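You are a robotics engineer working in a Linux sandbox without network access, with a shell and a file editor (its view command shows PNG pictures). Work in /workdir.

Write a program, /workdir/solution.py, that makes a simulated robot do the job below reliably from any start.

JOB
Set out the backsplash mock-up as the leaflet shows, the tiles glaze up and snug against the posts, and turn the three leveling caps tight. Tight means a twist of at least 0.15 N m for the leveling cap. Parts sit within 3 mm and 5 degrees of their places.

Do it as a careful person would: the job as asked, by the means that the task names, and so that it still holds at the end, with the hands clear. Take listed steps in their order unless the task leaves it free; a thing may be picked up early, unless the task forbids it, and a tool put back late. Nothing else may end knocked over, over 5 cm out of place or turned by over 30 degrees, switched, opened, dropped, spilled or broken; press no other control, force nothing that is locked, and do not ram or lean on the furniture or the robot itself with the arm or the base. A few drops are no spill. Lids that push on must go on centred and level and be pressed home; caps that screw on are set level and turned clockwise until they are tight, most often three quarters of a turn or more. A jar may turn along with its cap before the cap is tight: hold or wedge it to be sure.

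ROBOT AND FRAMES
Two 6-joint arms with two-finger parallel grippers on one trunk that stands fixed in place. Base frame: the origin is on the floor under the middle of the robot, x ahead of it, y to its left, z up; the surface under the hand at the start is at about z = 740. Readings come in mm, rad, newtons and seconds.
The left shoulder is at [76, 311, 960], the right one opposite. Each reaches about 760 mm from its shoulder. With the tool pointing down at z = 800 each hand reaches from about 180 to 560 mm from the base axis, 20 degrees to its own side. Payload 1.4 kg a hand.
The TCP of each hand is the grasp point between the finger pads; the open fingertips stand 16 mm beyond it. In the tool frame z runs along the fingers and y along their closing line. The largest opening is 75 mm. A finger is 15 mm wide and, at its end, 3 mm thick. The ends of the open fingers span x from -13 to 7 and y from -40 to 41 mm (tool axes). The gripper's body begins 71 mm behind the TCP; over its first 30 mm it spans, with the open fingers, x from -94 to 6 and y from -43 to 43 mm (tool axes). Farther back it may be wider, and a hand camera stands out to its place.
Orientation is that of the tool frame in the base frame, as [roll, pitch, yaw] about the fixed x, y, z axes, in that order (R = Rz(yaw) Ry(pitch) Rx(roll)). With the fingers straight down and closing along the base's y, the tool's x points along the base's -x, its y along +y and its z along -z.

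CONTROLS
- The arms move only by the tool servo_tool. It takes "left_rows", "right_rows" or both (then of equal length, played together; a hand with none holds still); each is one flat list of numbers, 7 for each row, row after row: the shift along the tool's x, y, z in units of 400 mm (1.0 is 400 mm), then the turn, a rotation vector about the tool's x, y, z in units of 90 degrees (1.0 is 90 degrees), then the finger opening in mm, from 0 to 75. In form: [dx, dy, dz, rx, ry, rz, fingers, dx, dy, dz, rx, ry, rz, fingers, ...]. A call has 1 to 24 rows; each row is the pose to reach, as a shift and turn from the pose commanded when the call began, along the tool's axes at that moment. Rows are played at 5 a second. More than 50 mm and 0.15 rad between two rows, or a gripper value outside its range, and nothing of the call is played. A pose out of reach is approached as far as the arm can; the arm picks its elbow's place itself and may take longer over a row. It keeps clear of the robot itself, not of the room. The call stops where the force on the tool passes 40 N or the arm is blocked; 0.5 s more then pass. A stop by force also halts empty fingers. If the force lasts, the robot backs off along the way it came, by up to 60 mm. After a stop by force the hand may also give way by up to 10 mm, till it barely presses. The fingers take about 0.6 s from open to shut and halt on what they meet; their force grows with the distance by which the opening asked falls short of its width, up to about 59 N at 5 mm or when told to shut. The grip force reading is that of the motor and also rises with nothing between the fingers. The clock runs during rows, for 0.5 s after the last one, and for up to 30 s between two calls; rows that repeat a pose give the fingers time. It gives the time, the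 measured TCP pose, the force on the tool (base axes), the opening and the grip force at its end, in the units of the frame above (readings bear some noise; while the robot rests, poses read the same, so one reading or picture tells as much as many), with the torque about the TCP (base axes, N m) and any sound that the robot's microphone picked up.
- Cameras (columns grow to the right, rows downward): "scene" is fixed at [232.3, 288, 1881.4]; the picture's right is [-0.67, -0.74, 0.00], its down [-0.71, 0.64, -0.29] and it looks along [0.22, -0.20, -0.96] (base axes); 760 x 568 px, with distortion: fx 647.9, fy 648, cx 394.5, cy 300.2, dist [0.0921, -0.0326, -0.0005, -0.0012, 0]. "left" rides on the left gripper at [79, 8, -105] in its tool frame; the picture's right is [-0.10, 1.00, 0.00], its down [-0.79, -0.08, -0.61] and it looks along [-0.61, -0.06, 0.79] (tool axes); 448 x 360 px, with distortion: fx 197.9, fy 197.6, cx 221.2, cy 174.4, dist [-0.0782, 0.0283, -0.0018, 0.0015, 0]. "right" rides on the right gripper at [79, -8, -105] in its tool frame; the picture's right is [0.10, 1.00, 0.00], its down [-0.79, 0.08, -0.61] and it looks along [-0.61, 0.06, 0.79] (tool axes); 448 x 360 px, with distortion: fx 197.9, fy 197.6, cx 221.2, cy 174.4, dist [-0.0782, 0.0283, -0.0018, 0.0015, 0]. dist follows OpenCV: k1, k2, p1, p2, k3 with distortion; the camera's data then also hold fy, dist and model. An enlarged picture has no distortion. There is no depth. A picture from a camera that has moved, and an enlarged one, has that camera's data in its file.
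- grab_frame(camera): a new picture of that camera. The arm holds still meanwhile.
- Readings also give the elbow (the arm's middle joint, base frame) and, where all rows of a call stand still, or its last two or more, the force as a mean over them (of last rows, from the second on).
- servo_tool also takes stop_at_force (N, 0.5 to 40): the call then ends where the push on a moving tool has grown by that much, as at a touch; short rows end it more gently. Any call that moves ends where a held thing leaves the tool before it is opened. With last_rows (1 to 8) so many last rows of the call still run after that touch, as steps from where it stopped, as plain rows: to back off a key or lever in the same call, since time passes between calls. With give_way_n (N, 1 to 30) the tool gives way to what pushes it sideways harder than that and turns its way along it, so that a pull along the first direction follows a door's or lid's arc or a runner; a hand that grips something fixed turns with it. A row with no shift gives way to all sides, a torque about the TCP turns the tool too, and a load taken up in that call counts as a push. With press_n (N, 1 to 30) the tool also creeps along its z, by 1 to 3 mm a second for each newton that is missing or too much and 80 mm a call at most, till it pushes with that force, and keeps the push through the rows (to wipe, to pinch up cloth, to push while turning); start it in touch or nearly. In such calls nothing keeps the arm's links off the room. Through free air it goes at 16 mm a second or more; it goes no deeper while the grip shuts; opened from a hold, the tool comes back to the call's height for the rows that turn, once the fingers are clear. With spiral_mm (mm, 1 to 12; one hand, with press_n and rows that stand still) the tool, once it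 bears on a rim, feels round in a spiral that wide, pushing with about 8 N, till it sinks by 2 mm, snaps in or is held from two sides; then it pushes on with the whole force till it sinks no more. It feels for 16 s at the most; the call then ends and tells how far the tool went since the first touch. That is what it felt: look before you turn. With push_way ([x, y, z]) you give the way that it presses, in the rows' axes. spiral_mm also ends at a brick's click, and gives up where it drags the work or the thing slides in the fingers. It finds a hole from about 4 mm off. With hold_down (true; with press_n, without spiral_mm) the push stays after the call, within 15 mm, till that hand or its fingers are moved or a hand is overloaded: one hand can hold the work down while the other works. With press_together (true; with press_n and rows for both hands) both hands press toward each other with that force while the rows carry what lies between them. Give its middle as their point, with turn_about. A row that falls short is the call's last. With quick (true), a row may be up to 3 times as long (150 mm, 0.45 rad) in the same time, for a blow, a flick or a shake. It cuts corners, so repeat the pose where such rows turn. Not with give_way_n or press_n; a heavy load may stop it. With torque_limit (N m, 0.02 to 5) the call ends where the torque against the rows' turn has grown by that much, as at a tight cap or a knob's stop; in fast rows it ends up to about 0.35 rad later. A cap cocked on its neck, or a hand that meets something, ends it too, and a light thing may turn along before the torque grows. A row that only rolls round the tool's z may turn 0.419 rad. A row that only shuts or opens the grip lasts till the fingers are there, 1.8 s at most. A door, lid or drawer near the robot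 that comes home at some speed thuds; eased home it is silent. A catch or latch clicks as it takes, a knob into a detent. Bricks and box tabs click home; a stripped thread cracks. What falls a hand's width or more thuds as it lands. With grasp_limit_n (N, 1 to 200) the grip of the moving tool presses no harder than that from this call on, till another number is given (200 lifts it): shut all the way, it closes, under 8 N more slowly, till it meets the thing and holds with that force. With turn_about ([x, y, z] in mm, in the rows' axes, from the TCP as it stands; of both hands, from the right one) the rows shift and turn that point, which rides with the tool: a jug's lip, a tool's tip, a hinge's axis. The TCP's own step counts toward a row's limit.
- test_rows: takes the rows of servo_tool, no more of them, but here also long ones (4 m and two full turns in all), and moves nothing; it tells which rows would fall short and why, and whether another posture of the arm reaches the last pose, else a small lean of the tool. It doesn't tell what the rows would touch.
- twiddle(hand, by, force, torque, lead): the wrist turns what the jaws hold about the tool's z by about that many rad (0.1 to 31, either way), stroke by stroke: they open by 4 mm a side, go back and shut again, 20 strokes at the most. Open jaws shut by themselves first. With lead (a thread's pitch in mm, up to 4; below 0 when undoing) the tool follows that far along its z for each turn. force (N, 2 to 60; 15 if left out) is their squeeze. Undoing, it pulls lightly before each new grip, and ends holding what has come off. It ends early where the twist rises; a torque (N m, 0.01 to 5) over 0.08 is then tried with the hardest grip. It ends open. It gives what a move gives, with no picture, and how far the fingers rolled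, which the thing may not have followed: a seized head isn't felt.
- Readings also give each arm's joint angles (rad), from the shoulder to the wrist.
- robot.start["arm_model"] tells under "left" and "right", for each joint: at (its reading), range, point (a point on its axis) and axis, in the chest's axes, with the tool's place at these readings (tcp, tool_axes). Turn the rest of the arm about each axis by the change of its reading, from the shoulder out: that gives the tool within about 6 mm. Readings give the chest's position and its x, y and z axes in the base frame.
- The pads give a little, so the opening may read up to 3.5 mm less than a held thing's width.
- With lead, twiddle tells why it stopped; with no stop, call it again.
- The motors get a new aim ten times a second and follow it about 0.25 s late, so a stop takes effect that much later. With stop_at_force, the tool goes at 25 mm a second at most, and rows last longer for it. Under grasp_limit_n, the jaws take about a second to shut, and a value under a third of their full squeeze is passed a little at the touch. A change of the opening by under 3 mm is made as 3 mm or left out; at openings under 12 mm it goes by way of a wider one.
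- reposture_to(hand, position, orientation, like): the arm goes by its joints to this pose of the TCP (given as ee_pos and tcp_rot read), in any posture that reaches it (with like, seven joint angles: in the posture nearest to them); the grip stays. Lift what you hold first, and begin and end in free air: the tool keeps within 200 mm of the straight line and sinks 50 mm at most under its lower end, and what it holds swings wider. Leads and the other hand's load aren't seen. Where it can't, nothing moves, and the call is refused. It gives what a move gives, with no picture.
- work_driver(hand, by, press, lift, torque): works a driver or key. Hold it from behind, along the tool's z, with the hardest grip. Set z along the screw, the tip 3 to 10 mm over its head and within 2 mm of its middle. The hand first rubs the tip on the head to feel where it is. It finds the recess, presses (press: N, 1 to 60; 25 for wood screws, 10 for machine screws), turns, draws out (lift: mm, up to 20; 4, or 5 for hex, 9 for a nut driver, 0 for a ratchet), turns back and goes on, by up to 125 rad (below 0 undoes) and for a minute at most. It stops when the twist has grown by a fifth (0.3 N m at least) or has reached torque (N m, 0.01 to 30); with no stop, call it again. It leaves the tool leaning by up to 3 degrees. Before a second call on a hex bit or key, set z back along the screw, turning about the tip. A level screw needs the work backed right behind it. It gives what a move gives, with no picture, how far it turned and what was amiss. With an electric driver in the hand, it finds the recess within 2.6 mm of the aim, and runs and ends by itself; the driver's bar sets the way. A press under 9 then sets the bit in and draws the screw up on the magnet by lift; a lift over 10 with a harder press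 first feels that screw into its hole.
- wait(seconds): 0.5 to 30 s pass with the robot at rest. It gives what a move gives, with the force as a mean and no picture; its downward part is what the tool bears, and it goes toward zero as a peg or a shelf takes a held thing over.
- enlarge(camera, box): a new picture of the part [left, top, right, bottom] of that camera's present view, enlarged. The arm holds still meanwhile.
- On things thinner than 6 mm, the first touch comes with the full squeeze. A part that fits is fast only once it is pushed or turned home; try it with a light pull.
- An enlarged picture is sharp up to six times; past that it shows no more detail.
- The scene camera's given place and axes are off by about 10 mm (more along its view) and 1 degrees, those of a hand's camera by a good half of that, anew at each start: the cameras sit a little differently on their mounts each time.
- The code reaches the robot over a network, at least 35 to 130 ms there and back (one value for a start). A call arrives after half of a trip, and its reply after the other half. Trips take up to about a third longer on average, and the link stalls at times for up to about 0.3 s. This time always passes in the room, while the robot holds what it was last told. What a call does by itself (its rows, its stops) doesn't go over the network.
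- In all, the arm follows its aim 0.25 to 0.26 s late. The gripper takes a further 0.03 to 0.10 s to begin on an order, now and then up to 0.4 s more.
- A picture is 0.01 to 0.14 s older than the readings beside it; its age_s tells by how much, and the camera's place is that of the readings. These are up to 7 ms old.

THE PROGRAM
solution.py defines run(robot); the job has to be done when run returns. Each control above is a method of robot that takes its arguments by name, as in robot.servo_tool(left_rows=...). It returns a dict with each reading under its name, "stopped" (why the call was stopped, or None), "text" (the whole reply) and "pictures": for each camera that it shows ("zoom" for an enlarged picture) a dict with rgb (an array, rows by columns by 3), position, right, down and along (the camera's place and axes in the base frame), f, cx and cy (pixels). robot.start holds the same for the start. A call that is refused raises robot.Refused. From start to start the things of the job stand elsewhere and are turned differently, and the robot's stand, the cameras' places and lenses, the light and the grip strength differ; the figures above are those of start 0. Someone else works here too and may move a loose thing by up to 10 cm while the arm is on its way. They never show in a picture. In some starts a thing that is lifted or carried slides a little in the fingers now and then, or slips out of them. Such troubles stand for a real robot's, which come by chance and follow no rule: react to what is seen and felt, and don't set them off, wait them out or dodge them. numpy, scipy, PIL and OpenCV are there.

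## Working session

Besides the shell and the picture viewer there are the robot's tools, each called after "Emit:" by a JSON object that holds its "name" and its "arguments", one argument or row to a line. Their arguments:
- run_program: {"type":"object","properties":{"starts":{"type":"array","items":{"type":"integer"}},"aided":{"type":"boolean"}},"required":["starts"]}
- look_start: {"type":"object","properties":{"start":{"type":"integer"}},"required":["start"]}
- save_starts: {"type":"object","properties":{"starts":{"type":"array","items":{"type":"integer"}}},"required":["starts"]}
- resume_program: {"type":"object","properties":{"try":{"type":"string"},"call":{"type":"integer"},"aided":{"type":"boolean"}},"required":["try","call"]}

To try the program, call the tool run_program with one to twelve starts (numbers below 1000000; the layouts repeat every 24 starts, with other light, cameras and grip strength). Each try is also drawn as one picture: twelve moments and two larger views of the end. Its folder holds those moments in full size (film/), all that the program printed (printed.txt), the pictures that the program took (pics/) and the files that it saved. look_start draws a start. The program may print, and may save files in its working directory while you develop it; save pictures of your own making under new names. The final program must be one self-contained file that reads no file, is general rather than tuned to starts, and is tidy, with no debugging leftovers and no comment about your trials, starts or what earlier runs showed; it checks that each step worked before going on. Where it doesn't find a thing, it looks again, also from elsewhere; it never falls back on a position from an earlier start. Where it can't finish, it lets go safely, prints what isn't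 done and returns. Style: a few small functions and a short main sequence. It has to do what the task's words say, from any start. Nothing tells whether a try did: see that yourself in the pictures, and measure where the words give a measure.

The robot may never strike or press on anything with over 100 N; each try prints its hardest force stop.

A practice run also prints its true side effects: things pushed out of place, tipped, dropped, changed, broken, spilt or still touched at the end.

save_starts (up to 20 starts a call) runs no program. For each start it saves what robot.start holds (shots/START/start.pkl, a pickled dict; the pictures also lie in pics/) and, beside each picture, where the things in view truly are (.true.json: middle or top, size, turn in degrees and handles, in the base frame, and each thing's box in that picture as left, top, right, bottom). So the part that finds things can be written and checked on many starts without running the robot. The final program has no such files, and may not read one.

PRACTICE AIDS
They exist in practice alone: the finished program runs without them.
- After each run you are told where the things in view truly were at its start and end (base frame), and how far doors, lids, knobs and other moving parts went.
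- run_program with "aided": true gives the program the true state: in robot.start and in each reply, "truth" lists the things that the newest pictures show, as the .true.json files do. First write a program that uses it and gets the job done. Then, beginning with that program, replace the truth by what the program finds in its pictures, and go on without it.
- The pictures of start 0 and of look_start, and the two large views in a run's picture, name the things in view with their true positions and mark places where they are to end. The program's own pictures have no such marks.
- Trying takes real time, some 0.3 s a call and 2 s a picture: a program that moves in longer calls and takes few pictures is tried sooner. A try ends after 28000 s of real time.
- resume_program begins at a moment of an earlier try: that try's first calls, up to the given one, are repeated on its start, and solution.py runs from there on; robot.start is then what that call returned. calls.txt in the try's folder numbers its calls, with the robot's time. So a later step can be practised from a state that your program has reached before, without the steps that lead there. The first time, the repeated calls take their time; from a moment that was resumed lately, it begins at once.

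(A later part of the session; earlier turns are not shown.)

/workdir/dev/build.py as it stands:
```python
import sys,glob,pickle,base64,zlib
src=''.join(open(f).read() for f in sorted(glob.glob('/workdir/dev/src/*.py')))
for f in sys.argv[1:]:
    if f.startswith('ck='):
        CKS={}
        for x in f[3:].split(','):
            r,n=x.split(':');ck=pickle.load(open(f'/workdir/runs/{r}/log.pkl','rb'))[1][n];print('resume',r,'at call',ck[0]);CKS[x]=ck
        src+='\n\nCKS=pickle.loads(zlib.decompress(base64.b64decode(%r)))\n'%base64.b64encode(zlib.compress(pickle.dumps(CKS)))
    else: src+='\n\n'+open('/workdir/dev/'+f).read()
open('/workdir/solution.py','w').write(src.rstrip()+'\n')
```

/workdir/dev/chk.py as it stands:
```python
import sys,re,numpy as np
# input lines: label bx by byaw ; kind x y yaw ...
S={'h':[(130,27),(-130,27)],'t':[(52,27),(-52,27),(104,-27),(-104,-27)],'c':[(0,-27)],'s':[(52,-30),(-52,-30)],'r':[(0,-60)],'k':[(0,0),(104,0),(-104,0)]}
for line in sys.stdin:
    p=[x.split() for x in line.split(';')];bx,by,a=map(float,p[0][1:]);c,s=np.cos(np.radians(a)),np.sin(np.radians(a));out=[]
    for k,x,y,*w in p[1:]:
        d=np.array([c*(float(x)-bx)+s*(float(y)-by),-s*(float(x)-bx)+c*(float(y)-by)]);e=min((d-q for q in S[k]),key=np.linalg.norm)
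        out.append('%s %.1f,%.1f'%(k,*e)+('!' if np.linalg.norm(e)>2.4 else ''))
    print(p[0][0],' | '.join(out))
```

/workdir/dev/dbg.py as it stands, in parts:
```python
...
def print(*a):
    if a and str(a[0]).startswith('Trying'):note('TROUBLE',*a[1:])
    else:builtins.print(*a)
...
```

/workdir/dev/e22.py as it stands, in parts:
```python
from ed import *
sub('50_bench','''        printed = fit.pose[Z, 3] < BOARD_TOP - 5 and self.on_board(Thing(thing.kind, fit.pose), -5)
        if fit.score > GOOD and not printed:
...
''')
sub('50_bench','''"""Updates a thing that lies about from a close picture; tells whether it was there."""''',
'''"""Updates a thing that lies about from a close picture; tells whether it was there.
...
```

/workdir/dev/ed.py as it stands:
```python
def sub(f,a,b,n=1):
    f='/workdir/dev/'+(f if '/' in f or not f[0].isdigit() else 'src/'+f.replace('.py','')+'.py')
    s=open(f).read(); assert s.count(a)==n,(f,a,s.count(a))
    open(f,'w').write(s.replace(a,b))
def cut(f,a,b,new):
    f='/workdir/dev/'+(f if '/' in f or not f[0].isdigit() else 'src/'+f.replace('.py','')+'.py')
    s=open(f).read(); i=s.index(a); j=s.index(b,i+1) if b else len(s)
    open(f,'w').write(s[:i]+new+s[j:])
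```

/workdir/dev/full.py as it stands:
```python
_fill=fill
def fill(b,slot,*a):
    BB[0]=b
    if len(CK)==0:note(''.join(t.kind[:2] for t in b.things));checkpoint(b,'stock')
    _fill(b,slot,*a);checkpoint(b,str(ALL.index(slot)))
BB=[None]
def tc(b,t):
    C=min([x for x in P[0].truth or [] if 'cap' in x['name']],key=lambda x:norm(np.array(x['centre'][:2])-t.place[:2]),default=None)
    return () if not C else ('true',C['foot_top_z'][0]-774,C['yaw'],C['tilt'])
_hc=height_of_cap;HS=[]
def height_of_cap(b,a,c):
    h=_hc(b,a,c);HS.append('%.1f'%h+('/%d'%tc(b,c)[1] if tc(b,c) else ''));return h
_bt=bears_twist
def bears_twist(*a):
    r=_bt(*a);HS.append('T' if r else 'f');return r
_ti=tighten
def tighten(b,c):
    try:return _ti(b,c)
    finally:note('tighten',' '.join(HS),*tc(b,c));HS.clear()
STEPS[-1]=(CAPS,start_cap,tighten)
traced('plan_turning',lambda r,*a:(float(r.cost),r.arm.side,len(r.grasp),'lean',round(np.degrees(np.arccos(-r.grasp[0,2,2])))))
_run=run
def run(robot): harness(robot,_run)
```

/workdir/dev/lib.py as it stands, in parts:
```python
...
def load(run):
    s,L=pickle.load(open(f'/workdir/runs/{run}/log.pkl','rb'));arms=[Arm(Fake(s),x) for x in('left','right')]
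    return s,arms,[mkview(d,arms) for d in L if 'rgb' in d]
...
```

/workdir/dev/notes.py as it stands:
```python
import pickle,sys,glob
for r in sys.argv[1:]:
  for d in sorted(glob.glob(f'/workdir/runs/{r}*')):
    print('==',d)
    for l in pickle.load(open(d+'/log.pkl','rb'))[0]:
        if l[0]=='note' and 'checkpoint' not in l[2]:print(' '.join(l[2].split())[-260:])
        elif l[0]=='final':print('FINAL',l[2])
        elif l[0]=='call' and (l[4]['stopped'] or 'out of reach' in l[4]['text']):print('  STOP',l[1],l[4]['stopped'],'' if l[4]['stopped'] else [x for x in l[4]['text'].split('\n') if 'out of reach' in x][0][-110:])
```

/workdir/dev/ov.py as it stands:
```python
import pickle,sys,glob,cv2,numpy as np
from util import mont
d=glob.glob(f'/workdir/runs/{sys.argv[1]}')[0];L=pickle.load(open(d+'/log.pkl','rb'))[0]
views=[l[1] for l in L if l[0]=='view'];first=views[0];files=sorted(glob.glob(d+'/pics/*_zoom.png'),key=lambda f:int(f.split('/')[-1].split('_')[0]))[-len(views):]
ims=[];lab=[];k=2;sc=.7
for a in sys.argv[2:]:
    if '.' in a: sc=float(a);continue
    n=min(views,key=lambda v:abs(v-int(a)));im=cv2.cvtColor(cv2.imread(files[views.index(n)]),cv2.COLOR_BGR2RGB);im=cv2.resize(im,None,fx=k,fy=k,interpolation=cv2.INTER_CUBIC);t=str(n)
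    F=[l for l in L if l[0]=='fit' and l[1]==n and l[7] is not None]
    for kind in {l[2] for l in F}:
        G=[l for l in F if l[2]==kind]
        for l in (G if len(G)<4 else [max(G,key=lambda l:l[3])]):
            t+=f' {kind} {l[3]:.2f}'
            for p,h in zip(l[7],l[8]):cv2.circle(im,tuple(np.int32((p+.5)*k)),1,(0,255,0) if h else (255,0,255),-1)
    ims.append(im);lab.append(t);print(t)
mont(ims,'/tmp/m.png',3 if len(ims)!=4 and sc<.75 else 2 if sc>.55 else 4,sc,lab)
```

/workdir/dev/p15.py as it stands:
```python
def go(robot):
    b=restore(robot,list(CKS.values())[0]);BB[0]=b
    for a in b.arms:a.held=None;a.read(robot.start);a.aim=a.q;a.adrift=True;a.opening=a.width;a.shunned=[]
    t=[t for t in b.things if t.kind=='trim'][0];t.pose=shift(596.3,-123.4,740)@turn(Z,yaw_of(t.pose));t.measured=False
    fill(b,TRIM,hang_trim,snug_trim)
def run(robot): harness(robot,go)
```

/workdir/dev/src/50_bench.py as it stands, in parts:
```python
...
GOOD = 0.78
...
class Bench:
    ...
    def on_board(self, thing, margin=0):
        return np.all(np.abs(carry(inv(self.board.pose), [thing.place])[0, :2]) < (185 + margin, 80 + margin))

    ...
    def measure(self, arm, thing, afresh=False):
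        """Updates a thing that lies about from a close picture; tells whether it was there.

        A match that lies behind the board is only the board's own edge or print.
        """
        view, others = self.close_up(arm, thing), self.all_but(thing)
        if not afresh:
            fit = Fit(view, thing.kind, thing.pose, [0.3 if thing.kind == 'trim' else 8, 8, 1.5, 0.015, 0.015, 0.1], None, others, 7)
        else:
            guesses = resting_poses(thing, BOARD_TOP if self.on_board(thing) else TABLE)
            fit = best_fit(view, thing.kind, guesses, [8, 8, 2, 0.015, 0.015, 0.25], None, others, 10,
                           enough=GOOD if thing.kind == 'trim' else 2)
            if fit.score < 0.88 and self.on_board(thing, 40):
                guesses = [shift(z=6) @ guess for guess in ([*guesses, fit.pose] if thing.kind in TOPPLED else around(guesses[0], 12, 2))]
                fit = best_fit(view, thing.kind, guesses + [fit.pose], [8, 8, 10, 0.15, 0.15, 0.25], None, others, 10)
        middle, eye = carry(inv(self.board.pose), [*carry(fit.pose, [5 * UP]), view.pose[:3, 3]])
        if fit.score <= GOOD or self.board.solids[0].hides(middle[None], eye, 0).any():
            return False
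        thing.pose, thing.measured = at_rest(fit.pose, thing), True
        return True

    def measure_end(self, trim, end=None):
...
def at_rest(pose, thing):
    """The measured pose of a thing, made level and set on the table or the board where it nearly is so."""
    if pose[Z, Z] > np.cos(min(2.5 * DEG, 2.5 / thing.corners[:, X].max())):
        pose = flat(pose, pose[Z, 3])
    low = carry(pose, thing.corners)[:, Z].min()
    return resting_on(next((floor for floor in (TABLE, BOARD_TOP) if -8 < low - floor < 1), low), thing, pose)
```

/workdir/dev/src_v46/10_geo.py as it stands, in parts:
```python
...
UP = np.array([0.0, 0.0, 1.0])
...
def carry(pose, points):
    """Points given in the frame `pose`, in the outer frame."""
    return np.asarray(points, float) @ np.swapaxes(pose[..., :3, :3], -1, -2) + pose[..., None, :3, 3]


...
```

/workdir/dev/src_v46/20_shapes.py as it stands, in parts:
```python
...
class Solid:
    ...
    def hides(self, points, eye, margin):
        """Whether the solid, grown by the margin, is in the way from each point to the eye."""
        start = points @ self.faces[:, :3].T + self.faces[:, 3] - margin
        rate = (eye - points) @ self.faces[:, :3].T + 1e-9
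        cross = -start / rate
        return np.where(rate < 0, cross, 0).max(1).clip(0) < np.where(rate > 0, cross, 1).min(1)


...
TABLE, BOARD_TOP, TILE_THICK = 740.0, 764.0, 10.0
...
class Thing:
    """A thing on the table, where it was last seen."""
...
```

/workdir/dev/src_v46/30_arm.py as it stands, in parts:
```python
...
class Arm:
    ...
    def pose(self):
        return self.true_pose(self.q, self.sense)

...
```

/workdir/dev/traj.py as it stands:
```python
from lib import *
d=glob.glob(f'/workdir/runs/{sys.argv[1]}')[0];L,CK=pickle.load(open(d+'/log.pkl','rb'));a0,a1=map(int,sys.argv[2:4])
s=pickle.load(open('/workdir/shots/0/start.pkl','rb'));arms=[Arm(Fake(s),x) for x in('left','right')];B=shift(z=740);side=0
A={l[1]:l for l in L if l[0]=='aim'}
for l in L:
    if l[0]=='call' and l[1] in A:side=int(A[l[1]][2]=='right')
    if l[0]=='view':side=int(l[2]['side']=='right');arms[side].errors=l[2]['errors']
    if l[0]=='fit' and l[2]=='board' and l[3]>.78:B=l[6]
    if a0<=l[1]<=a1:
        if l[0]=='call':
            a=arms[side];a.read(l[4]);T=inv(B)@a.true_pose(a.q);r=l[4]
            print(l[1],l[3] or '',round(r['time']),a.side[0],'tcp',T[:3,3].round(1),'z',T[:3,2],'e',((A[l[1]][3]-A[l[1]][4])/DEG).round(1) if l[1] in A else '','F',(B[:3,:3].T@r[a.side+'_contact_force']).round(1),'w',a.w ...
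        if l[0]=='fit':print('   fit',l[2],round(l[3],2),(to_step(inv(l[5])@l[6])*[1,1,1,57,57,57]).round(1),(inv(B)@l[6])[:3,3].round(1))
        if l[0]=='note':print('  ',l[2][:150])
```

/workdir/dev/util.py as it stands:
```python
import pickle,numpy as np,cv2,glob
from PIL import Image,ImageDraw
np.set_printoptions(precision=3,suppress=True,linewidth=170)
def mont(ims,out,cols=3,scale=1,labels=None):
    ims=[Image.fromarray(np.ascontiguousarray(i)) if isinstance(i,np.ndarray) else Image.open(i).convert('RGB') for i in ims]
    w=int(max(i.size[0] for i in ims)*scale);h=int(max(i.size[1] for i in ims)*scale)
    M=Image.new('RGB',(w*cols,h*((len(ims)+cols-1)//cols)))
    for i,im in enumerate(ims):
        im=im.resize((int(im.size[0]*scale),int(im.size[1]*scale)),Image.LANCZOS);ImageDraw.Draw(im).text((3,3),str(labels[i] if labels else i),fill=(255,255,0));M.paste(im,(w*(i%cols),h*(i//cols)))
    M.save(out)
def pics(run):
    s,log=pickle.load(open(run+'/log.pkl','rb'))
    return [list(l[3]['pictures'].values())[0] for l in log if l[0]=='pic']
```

```bash
cd /workdir/dev; python3 notes.py 048 | cut -c1-170; cat > /tmp/f047.txt <<'EOF'
75 424 -186 16.5;h 541 -123;t 366 -175;t 331 -242;h 291 -196;t 531 -182;c 431 -212;t 466 -145;s 482 -201;s 382 -230;r 441 -243
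60 473 14 -87;h 507 -115;t 497 67;t 451 -91;h 493 145;t 502 -37;c 446 12;t 440 116;s 438 64;s 446 -40;r 413 10
61 469 25 -92.8;h 490 -107;t 437 -77;t 494 -29;h 502 153;t 500 76;c 442 26;t 447 130;s 437 -25;s 440 78;r 410 27
62 504 -83 -83;h 546 -210;t 537 -132;t 465 16;h 516 49;t 490 -190;c 477 -88;t 525 -28;s 469 -36;s 480 -139;r 445 -90
63 481 -113 -89.8;h 507 -243;t 507 -61;t 454 -218;h 507 17;t 453 -8;c 454 -113;t 508 -165;s 449 -60;s 451 -165;r 421 -113
64 493 32 -89.3;h 522 -98;t 519 84;t 465 135;h 518 162;t 468 -72;c 466 31;t 521 -20;s 463 83;s 463 -20;r 433 31
65 453 -110 -89.2;h 482 -240;t 425 -6;t 480 -58;h 479 20;t 428 -214;c 426 -110;t 481 -161;s 423 -58;s 425 -162;r 393 -110
90 511 -98 100.6;h 460 25;t 557 -195;t 518 9;h 508 -232;t 494 -154;c 537 -94;t 475 -52;s 530 -42;s 550 -144;r 569 -87
67 467 -20 -90;h 494 -150;t 440 84;t 495 32;h 495 110;t 440 -124;c 440 -20;t 495 -73;s 438 -71;s 436 32;r 407 -20
68 512 -14 -95.3;h 526 -146;t 534 -68;t 494 93;h 551 113;t 475 -115;c 485 -12;t 544 36;s 487 42;s 479 -63;r 452 -8
69 507 8 -87.5;h 528 139;t 537 -43;t 532 61;h 540 -120;t 485 -97;c 480 8;t 475 111;s 475 59;s 480 -45;r 447 6
EOF
python3 chk.py < /tmp/f047.txt
```

```text
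== /workdir/runs/048_start70
[537 t0] boletetetetecrhahatrspspcacacabl
[543 t967] end True [14.2 -0.1 -0.4 0. 0.1 0.5] true-me None
[543 t967] examine trim True [ 633.4 -125.1] vs exp [ -0.3 -37.2 -0.2]
[559 t1011] drag trim l to [650.2 274.5] got [640. 271.1]
[571 t1029] examine trim False [640. 271.1] vs exp [-0. 0. 0.]
[593 t1066] look_again [('trim', array([ 652., -124.]))]
[597 t1074] end True [ 1.3 -0.3 -1.2 -0.3 0.5 -0.1] true-me None
[597 t1074] examine trim True [ 644.2 -123. ] vs exp [0.7 7.8 0.5]
[608 t1097] drag trim r to [ 618.2 -122.1] got [ 604.9 -124.5]
[612 t1104] end True [ 0.5 -1. -0.4 0.1 -0. 0.4] true-me None
[612 t1104] examine trim True [ 639.2 -124. ] vs exp [-1.2 -7.4 -0.1]
[623 t1129] pick trim r c 2.75 lean 46 w 13.00 [ 0.9 0. -0.1 -0. 0.3 -0. ]
[626 t1135] held [0.96] [ 0.4 -0.1 1.6 -0. -0.1 -0.1]
[649 t1180] hole_miss -165.00 [-0.3 -0.1 0. ] tilt None
[653 t1190] hole_miss 165.00 [-0.6 0.5 0. ] tilt None
75 h 0.1,0.2 | t -0.5,0.0 | t -1.1,-0.3 | h -0.4,1.2 | t -0.3,0.4 | c -0.7,0.1 | t -0.1,0.4 | s -0.6,-0.9 | s -0.8,-0.3 | r 0.1,0.5
60 h 0.6,0.2 | t 0.3,-0.3 | t -0.3,-0.5 | h 0.2,-0.2 | t 0.4,-0.7 | c 0.6,-0.1 | t 0.4,-0.6 | s 0.2,-2.3 | s 0.5,0.2 | r 0.9,-0.1
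61 h 0.8,0.4 | t -0.6,0.0 | t 0.7,0.6 | h 0.5,-0.3 | t -0.5,1.5 | c 0.3,-0.0 | t 0.2,-0.1 | s -0.5,0.5 | s 0.5,-1.6 | r 0.9,1.0
62 h 1.2,-0.8 | t 0.7,-0.2 | t 1.0,0.4 | h 0.4,1.0 | t 0.5,0.1 | c 1.7,-0.4 | t -0.0,0.5 | s 1.1,1.0 | s 0.7,-0.6 | r -0.2,0.6
63 h 0.1,-1.5 | t 0.1,-0.8 | t 0.9,-0.4 | h 0.1,-0.5 | t -1.1,-0.6 | c -0.1,0.0 | t 0.1,-0.2 | s -1.1,-1.8 | s -0.1,-0.2 | r -0.2,0.0
64 h 0.3,0.4 | t 0.3,-0.4 | t 0.7,0.3 | h 0.3,-0.4 | t -0.3,0.7 | c 0.7,-0.0 | t 0.3,0.4 | s 0.6,0.6 | s -0.4,-0.6 | r 0.3,-0.0
65 h 0.4,0.2 | t -0.4,0.5 | t 0.4,0.7 | h 0.4,0.8 | t -0.4,0.6 | c -0.4,0.0 | t -0.6,0.3 | s -0.4,0.7 | s -0.4,1.3 | r -0.8,0.0
90 h 0.3,0.5 | t 0.2,-0.4 | t -0.1,0.4 | h -1.2,0.6 | t 0.1,0.0 | c -0.9,0.7 | t -0.2,-0.1 | s -0.5,1.0 | s -0.4,0.1 | r 0.1,1.0
67 h 0.0,-0.0 | t 0.0,0.0 | t 0.0,1.0 | h 0.0,1.0 | t 0.0,-0.0 | c -0.0,0.0 | t 1.0,1.0 | s -1.0,1.0 | s 0.0,-1.0 | r -0.0,0.0
68 h 0.1,-0.9 | t -0.3,-0.1 | t -0.9,-0.8 | h -0.1,0.1 | t -0.0,-0.5 | c 0.5,-0.1 | t -0.7,0.2 | s -1.5,-0.1 | s -0.2,1.7 | r -0.4,-0.3
69 h 0.0,-0.3 | t 0.3,0.7 | t 0.1,0.3 | h -0.7,0.4 | t -0.1,0.4 | c -1.2,0.0 | t -0.3,-0.5 | s -0.3,0.3 | s -0.2,0.7 | r -0.6,-0.0
```

```bash
cd /workdir/dev; python3 traj.py 048_start70 537 560 | cut -c1-180 | grep -v "fit trim 0.0 " | head -60; python3 ov.py 048_start70 539 541 543 547 595 597
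```

```text
   [537 t0] boletetetetecrhahatrspspcacacabl
   [537 t0] checkpoint stock
538 {'seconds': 1} 957 l tcp [200.5 477.3 283.6] z [ 0.14  0.18 -0.97] e  F [0.9 0.3 0. ] w 60.1 q [ 0.9  -0.2   0.24  1.3  -0.    0.  ] 
539 {'hand': 'right', 'position': [601.8, -109.10000000000002, 792.4], 'orientation': [2.484, 0.19900000000000007, 2.128], 'like': [0.258, 0.883, 0.0, 1.517, 0.061, 1.539, 1.215]} 
540  962 r tcp [ 566.5 -121.9  127.7] z [ 0.36  0.13 -0.92] e [ 0.1 -0.2  0.3 -0.5 -0.1  0.1] F [-5.7 -2.1 -1.3] w 74.8 q [ 0.34  0.93 -0.67  0.9   0.   -0.03] 
   fit trim 0.9 [ -3.5 -12.5  10.6  13.2   0.3  -0.7] [ 632.7 -139.3   16.6]
542  967 r tcp [ 622.7 -310.3   82.1] z [ 0.46 -0.01 -0.89] e [-0.  -0.1  0.  -0.3  0.2  0.2] F [ 6.9  0.3 -1.1] w 74.8 q [ 0.02  1.   -0.58  0.6  -0.01 -0.02] 
   fit trim 0.53 [-0.1 -0.2 -0.3  0.   0.1  0.4] [ 632.8 -139.5   16.2]
   fit trim 0.97 [ 5.2 -0.1 -0.4  0.   0.1  0.5] [ 633.4 -125.1   16.1]
   [543 t967] end True [14.2 -0.1 -0.4  0.   0.1  0.5] true-me None
   [543 t967] examine trim True [ 633.4 -125.1] vs exp [ -0.3 -37.2  -0.2]
544  974 r tcp [ 188.  -467.3  284.8] z [ 0.12 -0.13 -0.98] e [-0.2  0.3 -0.5  0.3 -0.1 -0.3] F [-0.8  1.7 -1.3] w 74.8 q [-0.9  -0.21  0.24  1.3   0.    0.01] 
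545 {'seconds': 1} 976 r tcp [ 188.  -467.3  284.9] z [ 0.12 -0.13 -0.98] e  F [ 0.   1.1 -1.2] w 74.8 q [-0.9  -0.21  0.24  1.3   0.    0.01] 
546 {'hand': 'left', 'position': [201.90000000000003, 479.00000000000006, 1026.7], 'orientation': [-3.1411853071795863, 0.2410000000000001, -2.241], 'like': [-0.901, -0.201, 0.0, 1
547  982 r tcp [ 187.9 -467.5  284.9] z [ 0.12 -0.13 -0.98] e  F [ 0.6  1.  -0.5] w 74.8 q [-0.9  -0.2   0.24  1.3   0.    0.01] 
548  984 l tcp [632.2  55.8  70.2] z [ 0.61 -0.25 -0.75] e [-0.   0.1 -1.1  0.4 -0.1 -0. ] F [-4.2  1.9  0.2] w 0.0 q [-0.47  1.03 -0.47  0.26  0.05  0.88] 
   fit trim 0.94 [ 0.  -4.7 -1.1  1.8  0.8 -1.8] [ 637.8 -125.3   14. ]
550  986 l tcp [644.1  36.7  37.7] z [ 0.6  -0.31 -0.74] e [ 0.  -0.4  0.3 -0.4 -0.1 -0. ] F [-3.2  1.4 -0.8] w 0.0 q [-0.45  1.17 -0.57  0.24 -0.01  0.89] 
551  988 l tcp [644.6  36.1  56.7] z [ 0.6  -0.32 -0.74] e [ 0.  -0.1 -0.2  0.1 -0.   0. ] F [-7.2  3.4  1.1] w 0.0 q [-0.45  1.13 -0.57  0.28 -0.01  0.89] 
552  990 l tcp [644.2  36.1  40. ] z [ 0.6  -0.31 -0.74] e [ 0.1 -0.2  0.1 -0.3 -0.1  0. ] F [-0.2  0.  -0.6] w 0.0 q [-0.45  1.16 -0.57  0.25 -0.01  0.89] 
553  992 l tcp [636.4  40.1  20.8] z [ 0.57 -0.3  -0.76] e [ 0.  -0.3  0.3 -0.2  0.  -0.2] F [-1.7  0.3 -1.2] w 0.0 q [-0.45  1.19 -0.56  0.25 -0.01  0.89] 
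554  994 l tcp [630.1  43.   15.4] z [ 0.55 -0.29 -0.78] e [ 0.   1.   0.8  0.8 -0.2 -0.3] F [ 6.  -3.3  0.8] w 0.0 q [-0.45  1.19 -0.55  0.28 -0.02  0.88] 
555  999 l tcp [634.4 196.   16. ] z [ 0.53 -0.34 -0.77] e  F [ 4.9 -5.8  3.1] w 0.0 q [-0.15  1.   -0.17  0.11 -0.24  1.12] 
556  1005 l tcp [642.3 380.   16.9] z [ 0.54 -0.34 -0.77] e  F [-4.1 -4.1  4.7] w 0.0 q [ 0.22  1.04 -0.28  0.27 -0.45  1.41] 
557  1007 l tcp [646.7 432.8  18.3] z [ 0.55 -0.33 -0.77] e [ 1.2  0.8  0.5 -0.4  3.9  0.1] F [ 1.2 -2.3  1.8] w 0.0 q [ 0.32  1.11 -0.42  0.38 -0.49  1.5 ] 
558  1009 l tcp [646.7 432.3  18.8] z [ 0.55 -0.33 -0.77] e [ 0.   0.   0.1 -0.2  0.  -0.1] F [-1.  -0.2 -0.4] w 0.0 q [ 0.32  1.11 -0.42  0.38 -0.49  1.5 ] 
559  1011 l tcp [647.3 433.7  44. ] z [ 0.55 -0.33 -0.77] e [-0.  -0.2  0.5 -0.3 -0.   0. ] F [-2.6 -1.1  0.1] w 0.0 q [ 0.32  1.06 -0.44  0.45 -0.49  1.5 ] 
   [559 t1011] drag trim l to [650.2 274.5] got [640.  271.1]
560  1015 l tcp [592.5 276.2 132. ] z [ 0.41 -0.02 -0.91] e [ 0.1  0.   0.2 -0.2 -0.1  0. ] F [-7.3  0.9 -0.5] w 75.0 q [-0.02  0.89 -0.58  0.86 -0.   -0.  ] 
541 trim 0.90
541 trim 0.90
543 trim 0.53 trim 0.97
549 trim 0.94
595 trim 0.72 trim 0.98
597 trim 0.97
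```

View /tmp/m.png

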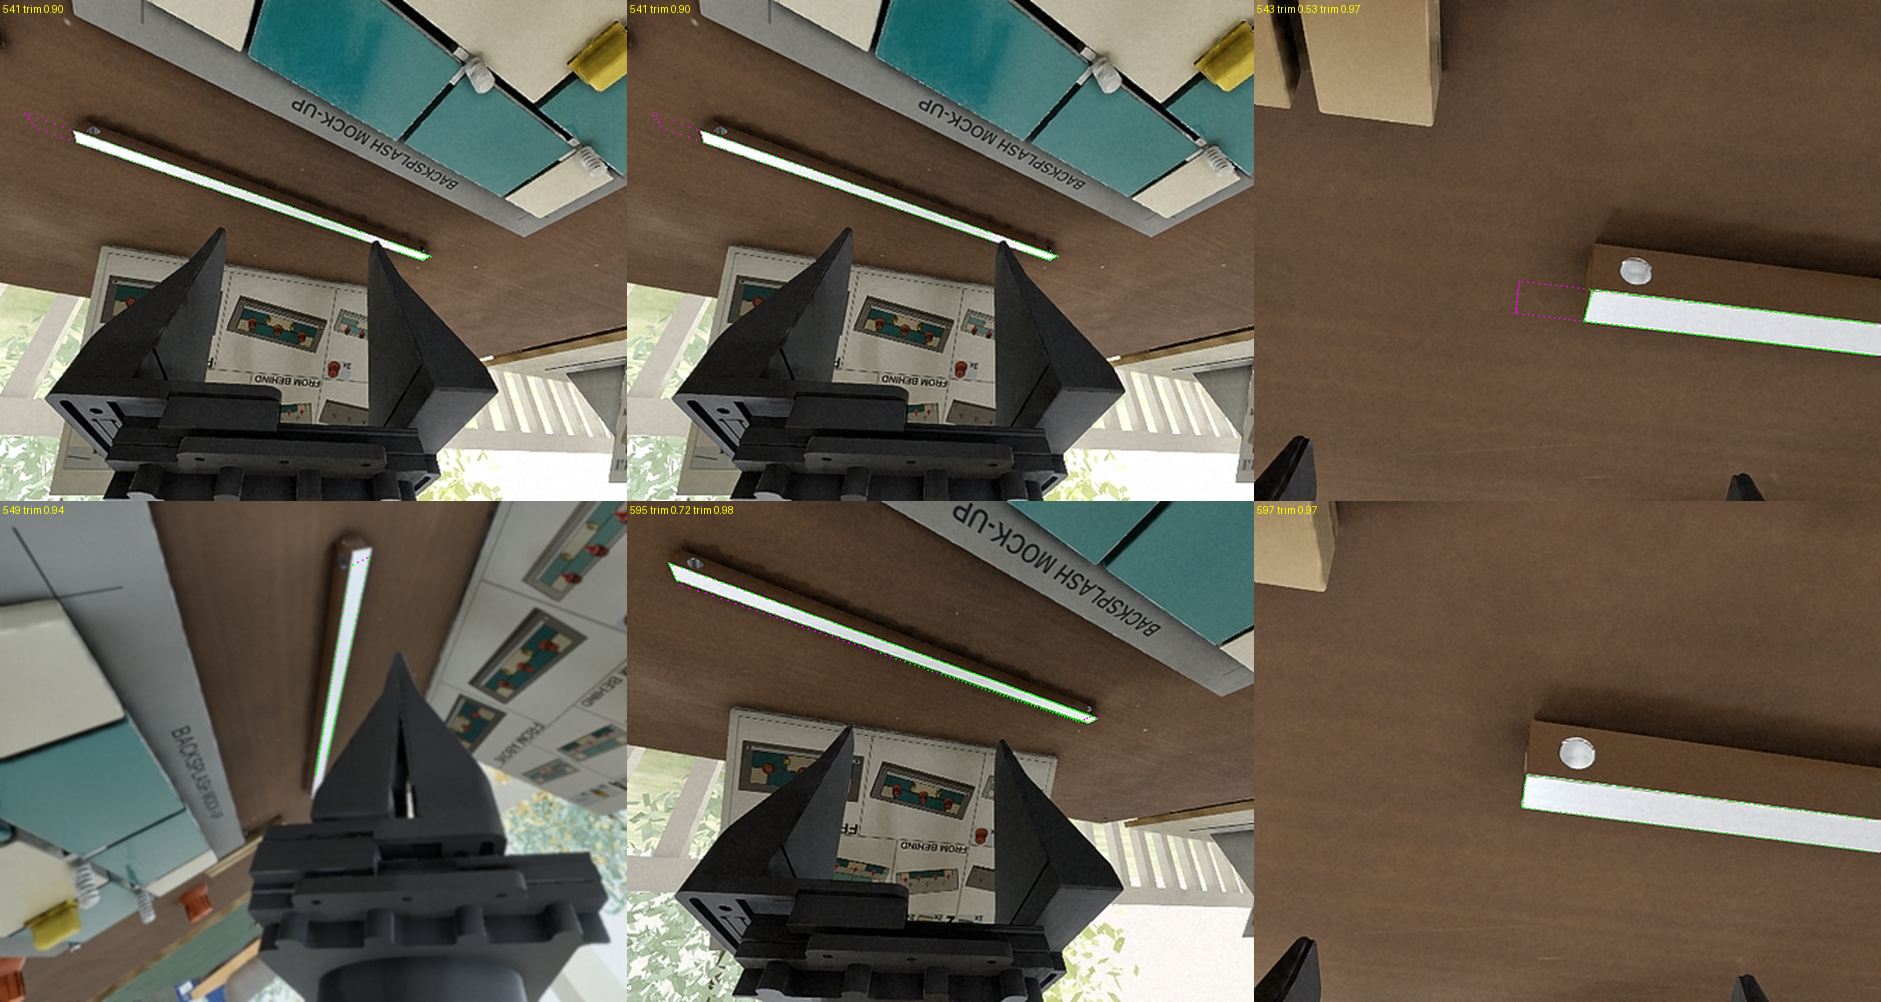

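```bash
cd /workdir/dev; cat > e23.py <<'EOF'
from ed import *
sub('50_bench','''        middle, eye = carry(inv(self.board.pose), [*carry(fit.pose, [5 * UP]), view.pose[:3, 3]])
        if fit.score <= GOOD or self.board.solids[0].hides(middle[None], eye, 0).any():
            return False
        thing.pose, thing.measured = at_rest(fit.pose, thing), True
        return True
''','''        if fit.score <= GOOD or self.is_phantom(Thing(thing.kind, fit.pose), view):
            return False
        thing.pose, thing.measured = at_rest(fit.pose, thing), True
        return True

    def is_phantom(self, match, view):
        """Whether a match hangs in mid-air, or lies behind the board and so is only the board's own edge or print."""
        middle, eye = carry(inv(self.board.pose), [*carry(match.pose, [5 * UP]), view.pose[:3, 3]])
        afloat = carry(match.pose, match.corners)[:, Z].min() > TABLE + 7 and not self.on_board(match, 10)
        return afloat or self.board.solids[0].hides(middle[None], eye, 0).any()
''')
sub('50_bench','''"""Updates a thing that lies about from a close picture; tells whether it was there.

        A match that lies behind the board is only the board's own edge or print.
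        """''','''"""Updates a thing that lies about from a close picture; tells whether it was there."""''')
EOF
python3 e23.py; python3 build.py dbg.py full.py ck=047_start70:8 p15.py
cat > t56.py <<'EOF'
from lib import *
# how high do accepted loose fits lie over the table?
out=[]
for d in sorted(glob.glob('/workdir/runs/04[067]_start*')):
    L,_=pickle.load(open(d+'/log.pkl','rb'))
    for l in L:
        if l[0]=='fit' and l[2]!='board' and l[3]>GOOD and l[5][2,3]<752:
            low=carry(l[6],Thing(l[2],l[6]).corners)[:,2].min()-TABLE;out.append(low)
            if low>4:print(d[-12:],l[1],l[2],round(low,1),round(l[5][2,3]-TABLE,1))
print(len(out),np.percentile(out,[0,1,50,99,100]))
EOF
python3 t56.py
```

```text
resume 047_start70 at call 537
/046_start48 390 spacer 4.5 3.0
/046_start50 426 spacer 4.1 2.9
/046_start53 404 spacer 4.7 0.0
/046_start53 404 spacer 4.7 0.0
/046_start53 404 spacer 4.7 0.0
/046_start53 406 spacer 5.3 4.8
/046_start58 400 spacer 4.6 2.7
/047_start60 393 spacer 4.4 3.7
/047_start69 361 spacer 4.2 0.0
/047_start69 361 spacer 4.3 0.0
1292 [-7.14 -3.82  0.53  3.71  5.29]
```

Emit:
{"name": "resume_program", "arguments": {
  "try": "047_start70",
  "call": 550
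}}

```text
start 70: the program ran to its end; ended at 1161 s after 105 calls; force stops 0; side effects: none; picture: runs/049_start70/film.png
truly, at the start (base frame, mm): tile mock-up board middle [491.0, -71.0, 769.0], turned -92.0 degrees; cream half tile middle [482.0, -518.0, 745.0], turned -11.0 degrees; teal subway tile middle [411.0, 187.0, 745.0], turned -103.0 degrees; teal subway tile middle [531.0, 388.0, 745.0], turned 83.0 degrees; cream half tile middle [441.0, -309.0, 745.0], turned 126.0 degrees; teal subway tile middle [669.0, 294.0, 745.0], turned 51.0 degrees; cream subway tile middle [647.0, 150.0, 745.0], turned -70.0 degrees; teal subway tile middle [391.0, 347.0, 745.0], turned -43.0 degrees; joint spacer middle [350.0, -30.0, 752.0], turned -135.0 degrees; joint spacer middle [721.0, -200.0, 752.0], turned -92.0 degrees; edge trim middle [675.0, -106.0, 745.0], turned -91.0 degrees; leveling cap middle [361.0, -270.0, 757.0], turned -83.0 degrees; leveling cap middle [239.0, -289.0, 757.0], turned 149.0 degrees; leveling cap middle [482.0, -428.0, 757.0], turned 168.0 degrees
truly, at the end (base frame, mm): tile mock-up board middle [491.0, -71.0, 769.0], turned -92.0 degrees; cream half tile middle [522.0, 58.0, 769.0], turned 88.0 degrees; teal subway tile middle [520.0, -20.0, 769.0], turned -92.0 degrees; teal subway tile middle [467.0, 34.0, 769.0], turned -92.0 degrees; cream half tile middle [513.0, -202.0, 769.0], turned 88.0 degrees; teal subway tile middle [460.0, -174.0, 769.0], turned -92.0 degrees; cream subway tile middle [463.0, -71.0, 769.0], turned -92.0 degrees; teal subway tile middle [516.0, -124.0, 769.0], turned -93.0 degrees; joint spacer middle [458.0, -123.0, 778.0], turned 88.0 degrees; joint spacer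 middle [461.0, -19.0, 778.0], turned -92.0 degrees; edge trim middle [431.0, -69.0, 769.0], turned -92.0 degrees; leveling cap middle [361.0, -270.0, 757.0], turned -83.0 degrees; leveling cap middle [239.0, -289.0, 757.0], turned 149.0 degrees; leveling cap middle [482.0, -428.0, 757.0], turned 168.0 degrees
calls 641 t 1160.2
```

```bash
cd /workdir/dev; sed -i 's/min() > TABLE + 7 and not/min() > TABLE + 10 and not/' src/50_bench.py; python3 notes.py 049 | cut -c1-170; python3 traj.py 047_start64 328 340 | grep -v "fit " | cut -c1-200;  python3 traj.py 047_start64 452 467 | grep -v "fit " | cut -c1-200; python3 traj.py 047_start68 97 110 | grep -v "fit " | cut -c1-200; python3 notes.py 047 | grep -E "==|tighten" | cut -c1-150
```

```text
== /workdir/runs/049_start70
[537 t0] boletetetetecrhahatrspspcacacabl
[551 t984] examine trim False [ 596.3 -123.4] vs exp [0. 0. 0.]
[575 t1026] look_again [('trim', array([ 652., -126.]))]
[579 t1035] end True [ 0.7 -0. -0.8 -0.3 0.4 -0.1] true-me None
[579 t1035] examine trim True [ 644.8 -123.8] vs exp [1.8 7.2 0.4]
[590 t1057] drag trim r to [ 618.8 -122.9] got [ 606. -124.8]
[594 t1064] end True [ 1.3 -0.5 -0.9 0.3 -0.1 0.4] true-me None
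[594 t1064] examine trim True [ 638.5 -123.3] vs exp [ 0.3 -8.3 0.1]
[610 t1097] pick trim r c 2.78 lean 46 w 13.00 [-0.1 0. 0.4 -0. -0.1 -0. ]
[637 t1150] hole_miss -165.00 [0.2 0.9 0. ] tilt None
[641 t1160] hole_miss 165.00 [-0.4 0.1 0. ] tilt None
328  607 l tcp [-261.4  227.6   -7.6] z [-0.12  0.69 -0.71] e [-0.1  0.3 -1.4  0.6  0.1 -0. ] F [-0.3  1.1  0.4] w 69.0 q [-0.01  1.35 -0.89  0.33  0.09 -0.11] 
329 {'seconds': 1.2} 608 l tcp [-261.5  227.7   -7.5] z [-0.12  0.69 -0.71] e  F [ 0.4 -0.3  0.1] w 69.0 q [-0.01  1.35 -0.89  0.33  0.09 -0.11] 
330  611 l tcp [-261.3  231.5   11.9] z [-0.13  0.7  -0.71] e [ 0.   0.4 -1.7  1.1 -0.1 -0. ] F [  0.  -12.4  -0.3] w 69.0 q [-0.02  1.34 -0.94  0.39  0.1  -0.11] 
331 {'seconds': 1.2} 613 l tcp [-261.5  231.7   12.4] z [-0.13  0.7  -0.71] e  F [-0.5 -4.5 -0.8] w 69.0 q [-0.02  1.34 -0.94  0.38  0.1  -0.11] 
332  614 l tcp [-260.9  231.4   -8.1] z [-0.12  0.69 -0.71] e [-0.  -0.2 -1.   1.   0.1 -0.1] F [ 0.1 10.7 -1.2] w 69.0 q [-0.02  1.38 -0.94  0.35  0.09 -0.11] 
333 {'seconds': 1.2} 616 l tcp [-260.8  231.3   -8.2] z [-0.12  0.69 -0.71] e  F [0.5 8.5 0.4] w 69.0 q [-0.02  1.38 -0.94  0.35  0.09 -0.11] 
334  619 l tcp [-261.1  231.4   16.4] z [-0.12  0.69 -0.71] e [ 0.   0.3 -0.7  0.1  0.   0. ] F [ 0.2 -0.5 -0.7] w 69.0 q [-0.02  1.34 -0.96  0.41  0.09 -0.11] 
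335 {'seconds': 1.2} 621 l tcp [-261.2  231.4   16.4] z [-0.12  0.69 -0.71] e  F [-0.7 -2.8 -0.4] w 69.0 q [-0.02  1.34 -0.96  0.41  0.09 -0.11] 
336  622 l tcp [-261.3  233.3   -0.3] z [-0.12  0.7  -0.71] e [-0.  -0.4  0.5 -0.1  0.2 -0.1] F [ 0.3 -3.1 -0. ] w 69.0 q [-0.01  1.38 -0.97  0.37  0.09 -0.11] 
337 {'seconds': 1.2} 624 l tcp [-261.3  233.3   -0.3] z [-0.12  0.7  -0.71] e  F [ 0.3 -2.9 -0.2] w 69.0 q [-0.01  1.38 -0.97  0.37  0.09 -0.11] 
338  626 l tcp [-261.   226.9    8. ] z [-0.12  0.69 -0.72] e [ 0.   0.2 -1.8  0.6  0.1 -0. ] F [-0.  -5.4 -0.3] w 69.0 q [-0.02  1.33 -0.9   0.38  0.09 -0.11] 
339 {'seconds': 1.2} 628 l tcp [-261.1  227.1    8.3] z [-0.12  0.69 -0.72] e  F [-0.4 -2.6 -0.7] w 69.0 q [-0.02  1.33 -0.91  0.38  0.09 -0.11] 
   [339 t628] TROUBLE the left hand does not come to rest where it should
340 {'seconds': 1} 629 l tcp [-261.1  227.2    8.5] z [-0.12  0.69 -0.72] e  F [-0.6 -2.3 -0.8] w 69.0 q [-0.02  1.33 -0.91  0.38  0.09 -0.11] 
452  835 r tcp [260.7 223.5   8.2] z [-0.48  0.6  -0.64] e [-0.   0.9 -1.3  0.7  0.4 -0.3] F [ 1.  -9.2  1.3] w 32.3 q [ 0.04  1.31 -0.84  0.26  0.48 -0.5 ] 
453 {'seconds': 1.2} 837 r tcp [260.8 223.6   8.2] z [-0.48  0.6  -0.64] e  F [ 0.4 -7.6  0.3] w 32.3 q [ 0.04  1.31 -0.84  0.26  0.48 -0.5 ] 
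454  838 r tcp [261.4 226.   23.1] z [-0.48  0.6  -0.64] e [ 0.1  0.1  0.4 -0.3  0.1 -0. ] F [-0.   5.8 -0.3] w 32.3 q [ 0.04  1.3  -0.88  0.31  0.48 -0.51] 
455 {'seconds': 1.2} 840 r tcp [261.4 225.8  22.6] z [-0.48  0.6  -0.64] e  F [-0.5  1.4  0.2] w 32.3 q [ 0.04  1.3  -0.88  0.31  0.48 -0.51] 
456  842 r tcp [260.6 224.    5.4] z [-0.49  0.59 -0.64] e [ 0.1  0.   0.3 -0.6 -0.1  0.1] F [  1.  -15.5   2.1] w 32.3 q [ 0.04  1.33 -0.87  0.28  0.49 -0.51] 
457 {'seconds': 1.2} 844 r tcp [259.9 225.8   8.3] z [-0.49  0.59 -0.64] e  F [ 0.6 -3.3  0.6] w 32.3 q [ 0.04  1.33 -0.88  0.28  0.49 -0.5 ] 
458  846 r tcp [258.8 219.1   7.8] z [-0.49  0.58 -0.65] e [-0.1 -0.7 -0.4 -0.  -0.   0. ] F [-0.6 -6.2  0.2] w 32.3 q [ 0.04  1.31 -0.85  0.29  0.49 -0.51] 
459 {'seconds': 1.2} 847 r tcp [259.6 219.5   8.7] z [-0.49  0.58 -0.65] e  F [-0.8  2.1 -0.8] w 32.3 q [ 0.04  1.31 -0.84  0.29  0.49 -0.51] 
460  849 r tcp [259.2 222.8   2.2] z [-0.49  0.59 -0.64] e [-0.  -0.1  0.4 -0.4 -0.   0.1] F [ 0.5 -0.1 -1.3] w 32.3 q [ 0.04  1.33 -0.85  0.26  0.49 -0.51] 
461  851 r tcp [262.4 225.7  18.3] z [-0.48  0.59 -0.64] e [ 0.  -0.9  1.3 -0.5  0.   0. ] F [-0.3  8.  -1.8] w 32.3 q [ 0.03  1.31 -0.89  0.31  0.49 -0.51] 
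462 {'seconds': 1.2} 853 r tcp [262.4 225.5  17.8] z [-0.49  0.59 -0.64] e  F [-0.9  7.1 -1.5] w 32.3 q [ 0.03  1.32 -0.89  0.31  0.49 -0.51] 
463  855 r tcp [263.1 226.6   1.6] z [-0.48  0.6  -0.64] e [ 0.1 -1.4  2.  -0.6 -0.   0. ] F [-1.3 16.4 -2.2] w 32.3 q [ 0.03  1.35 -0.9   0.28  0.49 -0.51] 
464 {'seconds': 1.2} 857 r tcp [262.7 223.   -4.7] z [-0.48  0.59 -0.65] e  F [-0.6  7.4 -2. ] w 32.3 q [ 0.03  1.35 -0.88  0.28  0.49 -0.51] 
465  859 r tcp [261.2 228.   30.1] z [-0.48  0.6  -0.64] e [ 0.1  0.   0.8 -0.2  0.   0.1] F [-0.1 -1.8  0.4] w 32.3 q [ 0.04  1.3  -0.9   0.33  0.49 -0.51] 
466 {'seconds': 1.2} 861 r tcp [261.3 227.9  30.2] z [-0.48  0.6  -0.64] e  F [-0.1  3.9  0.8] w 32.3 q [ 0.04  1.3  -0.9   0.33  0.49 -0.51] 
   [466 t861] TROUBLE the right hand does not come to rest where it should
467 {'seconds': 1} 862 r tcp [261.3 227.8  30. ] z [-0.49  0.6  -0.64] e  F [0.6 3.7 0.7] w 32.3 q [ 0.03  1.3  -0.9   0.33  0.49 -0.51] 
97  177 l tcp [-65.1  35.   40.6] z [ 0.58  0.09 -0.81] e [-0.1 -1.2  0.8 -1.2 -0.2 -0.2] F [-0.  -1.4 -1.4] w 49.0 q [-0.37  1.22 -0.9   1.05 -0.56  1.28] 
98 {'seconds': 1.2} 179 l tcp [-64.9  34.9  40.8] z [ 0.58  0.09 -0.81] e  F [ 0.2  0.7 -1.8] w 49.0 q [-0.37  1.21 -0.9   1.05 -0.56  1.28] 
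99  180 l tcp [-64.4  37.5  36.8] z [ 0.58  0.11 -0.81] e [-0.   1.  -1.2  0.3 -0.4  0.1] F [1.3 7.3 0.1] w 49.0 q [-0.37  1.19 -0.82  0.97 -0.56  1.28] 
100 {'seconds': 1.2} 182 l tcp [-63.5  37.   36.4] z [ 0.58  0.11 -0.81] e  F [ 0.2  0.2 -0.1] w 49.0 q [-0.37  1.19 -0.83  0.98 -0.56  1.28] 
101  184 l tcp [-66.   33.7  39.9] z [ 0.58  0.09 -0.81] e [-0.1 -0.4 -0.5 -0.4 -0.4 -0.1] F [ 2.3 11.6 -1.6] w 49.0 q [-0.37  1.19 -0.85  1.02 -0.56  1.28] 
102 {'seconds': 1.2} 186 l tcp [-65.2  33.   38.9] z [ 0.58  0.09 -0.81] e  F [ 0.2  3.1 -1.9] w 49.0 q [-0.37  1.19 -0.84  1.02 -0.56  1.28] 
103  188 l tcp [-65.5  33.   24.1] z [ 0.58  0.09 -0.81] e [-0.  -0.8  0.5 -1.2 -0.4 -0. ] F [ 0.3  4.3 -1.8] w 49.0 q [-0.37  1.21 -0.83  0.98 -0.56  1.28] 
104  190 l tcp [-63.5  35.   41.2] z [ 0.58  0.09 -0.81] e [ 0.  -1.4  1.1 -1.3 -0.4 -0.1] F [ 0.6  4.4 -3. ] w 49.0 q [-0.37  1.22 -0.91  1.06 -0.56  1.28] 
105 {'seconds': 1.2} 192 l tcp [-63.7  35.   41. ] z [ 0.58  0.09 -0.81] e  F [-0.6  0.8 -1.3] w 49.0 q [-0.37  1.22 -0.91  1.06 -0.56  1.28] 
106  193 l tcp [-64.1  37.5  35.7] z [ 0.58  0.11 -0.81] e [-0.1  0.7 -0.8 -0.  -0.4 -0. ] F [-1.  -5.4  0.7] w 49.0 q [-0.37  1.2  -0.84  0.99 -0.56  1.28] 
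107 {'seconds': 1.2} 195 l tcp [-64.   37.5  35.8] z [ 0.58  0.11 -0.81] e  F [-0.6 -4.3 -0.3] w 49.0 q [-0.37  1.2  -0.84  0.99 -0.56  1.28] 
108  197 l tcp [-64.   33.3  40.7] z [ 0.58  0.09 -0.81] e [-0.  -0.3 -0.8 -0.1 -0.4 -0.1] F [ 1.3  5.8 -1.5] w 49.0 q [-0.37  1.19 -0.85  1.02 -0.56  1.28] 
109 {'seconds': 1.2} 199 l tcp [-64.   33.2  40.4] z [ 0.58  0.09 -0.81] e  F [ 0.2  0.6 -1.6] w 49.0 q [-0.37  1.19 -0.84  1.01 -0.56  1.28] 
   [109 t199] TROUBLE the left hand does not come to rest where it should
110 {'seconds': 1} 200 l tcp [-64.   33.2  40.5] z [ 0.58  0.09 -0.81] e  F [ 0.6  0.6 -1.1] w 49.0 q [-0.37  1.19 -0.84  1.01 -0.56  1.28] 
== /workdir/runs/047_start60
[922 t1812] tighten 11.8 10.9 9.7 8.8 8.1 6.8 5.8 4.9 4.2 3.1 2.0 1.4 0.5 0.0 0.0 T
[1040 t2112] tighten 12.0 9.8 8.8 7.6 6.3 5.1 3.8 2.2 1.3 1.3 1.1 0.8 T
[1153 t2395] tighten 11.9 10.0 8.5 7.5 6.4 5.9 4.5 3.2 1.0 0.6 0.0 0.7 T
== /workdir/runs/047_start61
[765 t1476] tighten 11.3 10.6 9.1 8.4 7.5 7.1 5.8 4.5 3.2 2.5 1.4 0.6 0.1 0.0 T
[878 t1758] tighten 11.3 9.5 8.2 7.2 5.6 4.1 3.1 1.8 0.3 0.0 0.0 T
[993 t2058] tighten 12.0 10.4 9.6 8.3 6.6 5.9 4.5 4.0 2.0 1.4 1.4 0.3 T
== /workdir/runs/047_start62
[749 t1410] tighten 11.6 9.4 8.4 7.2 6.3 4.9 3.8 2.7 1.5 0.0 0.0 0.0 T
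[872 t1700] tighten 11.9 10.4 9.3 7.9 5.8 5.5 4.4 3.1 1.5 0.5 0.0 0.0 0.0 T
[990 t1996] tighten 12.0 10.7 9.9 8.2 6.6 5.2 4.4 2.9 1.6 0.6 0.4 0.1 T
== /workdir/runs/047_start63
[731 t1420] tighten 11.5 10.1 8.5 7.7 6.1 5.6 4.3 2.0 1.2 0.0 0.0 0.0 T
[839 t1696] tighten 11.5 10.8 9.7 8.9 8.0 6.5 5.2 4.2 3.2 2.2 0.8 0.6 0.6 T
[949 t1975] tighten 12.0 11.2 10.0 8.5 7.2 6.3 5.1 3.6 2.4 1.3 1.3 0.7 T
== /workdir/runs/047_start64
[827 t1596] tighten 11.9 10.7 9.8 8.9 7.8 6.9 5.6 5.0 3.6 3.2 2.4 0.9 0.3 0.5 T
[938 t1865] tighten 11.8 10.2 8.8 7.2 6.3 4.5 3.6 1.7 1.2 0.0 0.0 0.0 T
[1052 t2137] tighten 12.0 10.5 9.4 8.4 6.4 5.6 4.6 3.0 2.1 0.9 1.1 0.8 T
== /workdir/runs/047_start65
[703 t1345] tighten 12.0 10.7 9.2 8.0 7.1 5.4 4.4 3.1 1.7 0.7 0.5 0.0 f 0.0 T
[821 t1645] tighten 12.0 10.5 9.6 9.0 7.6 5.8 5.4 4.2 3.1 2.0 1.1 0.2 0.3 T
[935 t1925] tighten 12.0 11.3 10.7 8.2 6.4 5.5 4.2 3.3 1.3 0.1 0.0 1.4 T
== /workdir/runs/047_start67
[622 t1206] tighten 11.5 10.2 10.3 8.3 6.8 5.4 4.0 3.1 1.6 0.0 0.6 0.5 T
[731 t1481] tighten 11.5 9.7 7.7 7.0 5.2 4.3 2.8 1.8 0.0 0.0 0.0 T
[842 t1744] tighten 12.0 10.6 9.5 8.6 7.6 6.5 4.5 3.3 2.1 1.1 0.3 0.2 T
== /workdir/runs/047_start68
[930 t1805] tighten 11.4 10.7 9.8 8.6 7.7 6.7 5.4 5.1 3.9 2.8 2.1 1.4 0.4 0.0 0.0 T
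[1048 t2108] tighten 11.5 10.2 9.5 8.2 7.3 6.6 5.2 4.3 3.2 2.1 0.9 0.1 0.0 0.0 T
[1160 t2390] tighten 12.0 11.8 10.6 9.1 8.4 6.7 5.5 3.9 2.2 1.8 1.1 0.5 T
== /workdir/runs/047_start69
[808 t1566] tighten 11.5 9.6 9.3 8.6 7.5 6.1 5.4 5.0 3.6 2.9 2.1 0.9 0.1 0.0 0.0 T
[930 t1857] tighten 12.0 10.0 8.1 7.9 5.9 4.9 3.6 2.6 1.1 0.0 0.0 0.0 T
[1055 t2149] tighten 12.0 11.1 9.3 8.1 6.6 5.0 4.4 2.9 1.5 0.5 0.3 0.0 T
== /workdir/runs/047_start70
== /workdir/runs/047_start75
[802 t1550] tighten 12.0 10.2 9.5 7.9 6.6 5.7 4.1 2.8 1.5 0.2 0.0 0.1 T
[912 t1844] tighten 11.6 9.9 8.9 7.7 6.4 5.2 3.9 2.5 1.4 0.0 0.0 0.0 T
[1029 t2136] tighten 11.6 10.7 9.4 7.2 6.8 4.9 4.3 3.0 2.6 0.6 0.3 0.3 T
== /workdir/runs/047_start90
[881 t1763] tighten 11.2 10.8 9.5 8.8 7.1 6.6 5.2 4.4 3.3 2.0 0.7 0.1 0.0 T
[994 t2043] tighten 11.7 10.8 9.3 8.1 6.6 5.7 4.7 2.7 2.1 0.5 0.4 0.2 T
[1115 t2332] tighten 11.8 11.5 10.7 10.0 8.9 8.0 7.4 7.1 5.3 4.3 3.1 2.7 1.7 0.9 1.4 T
```

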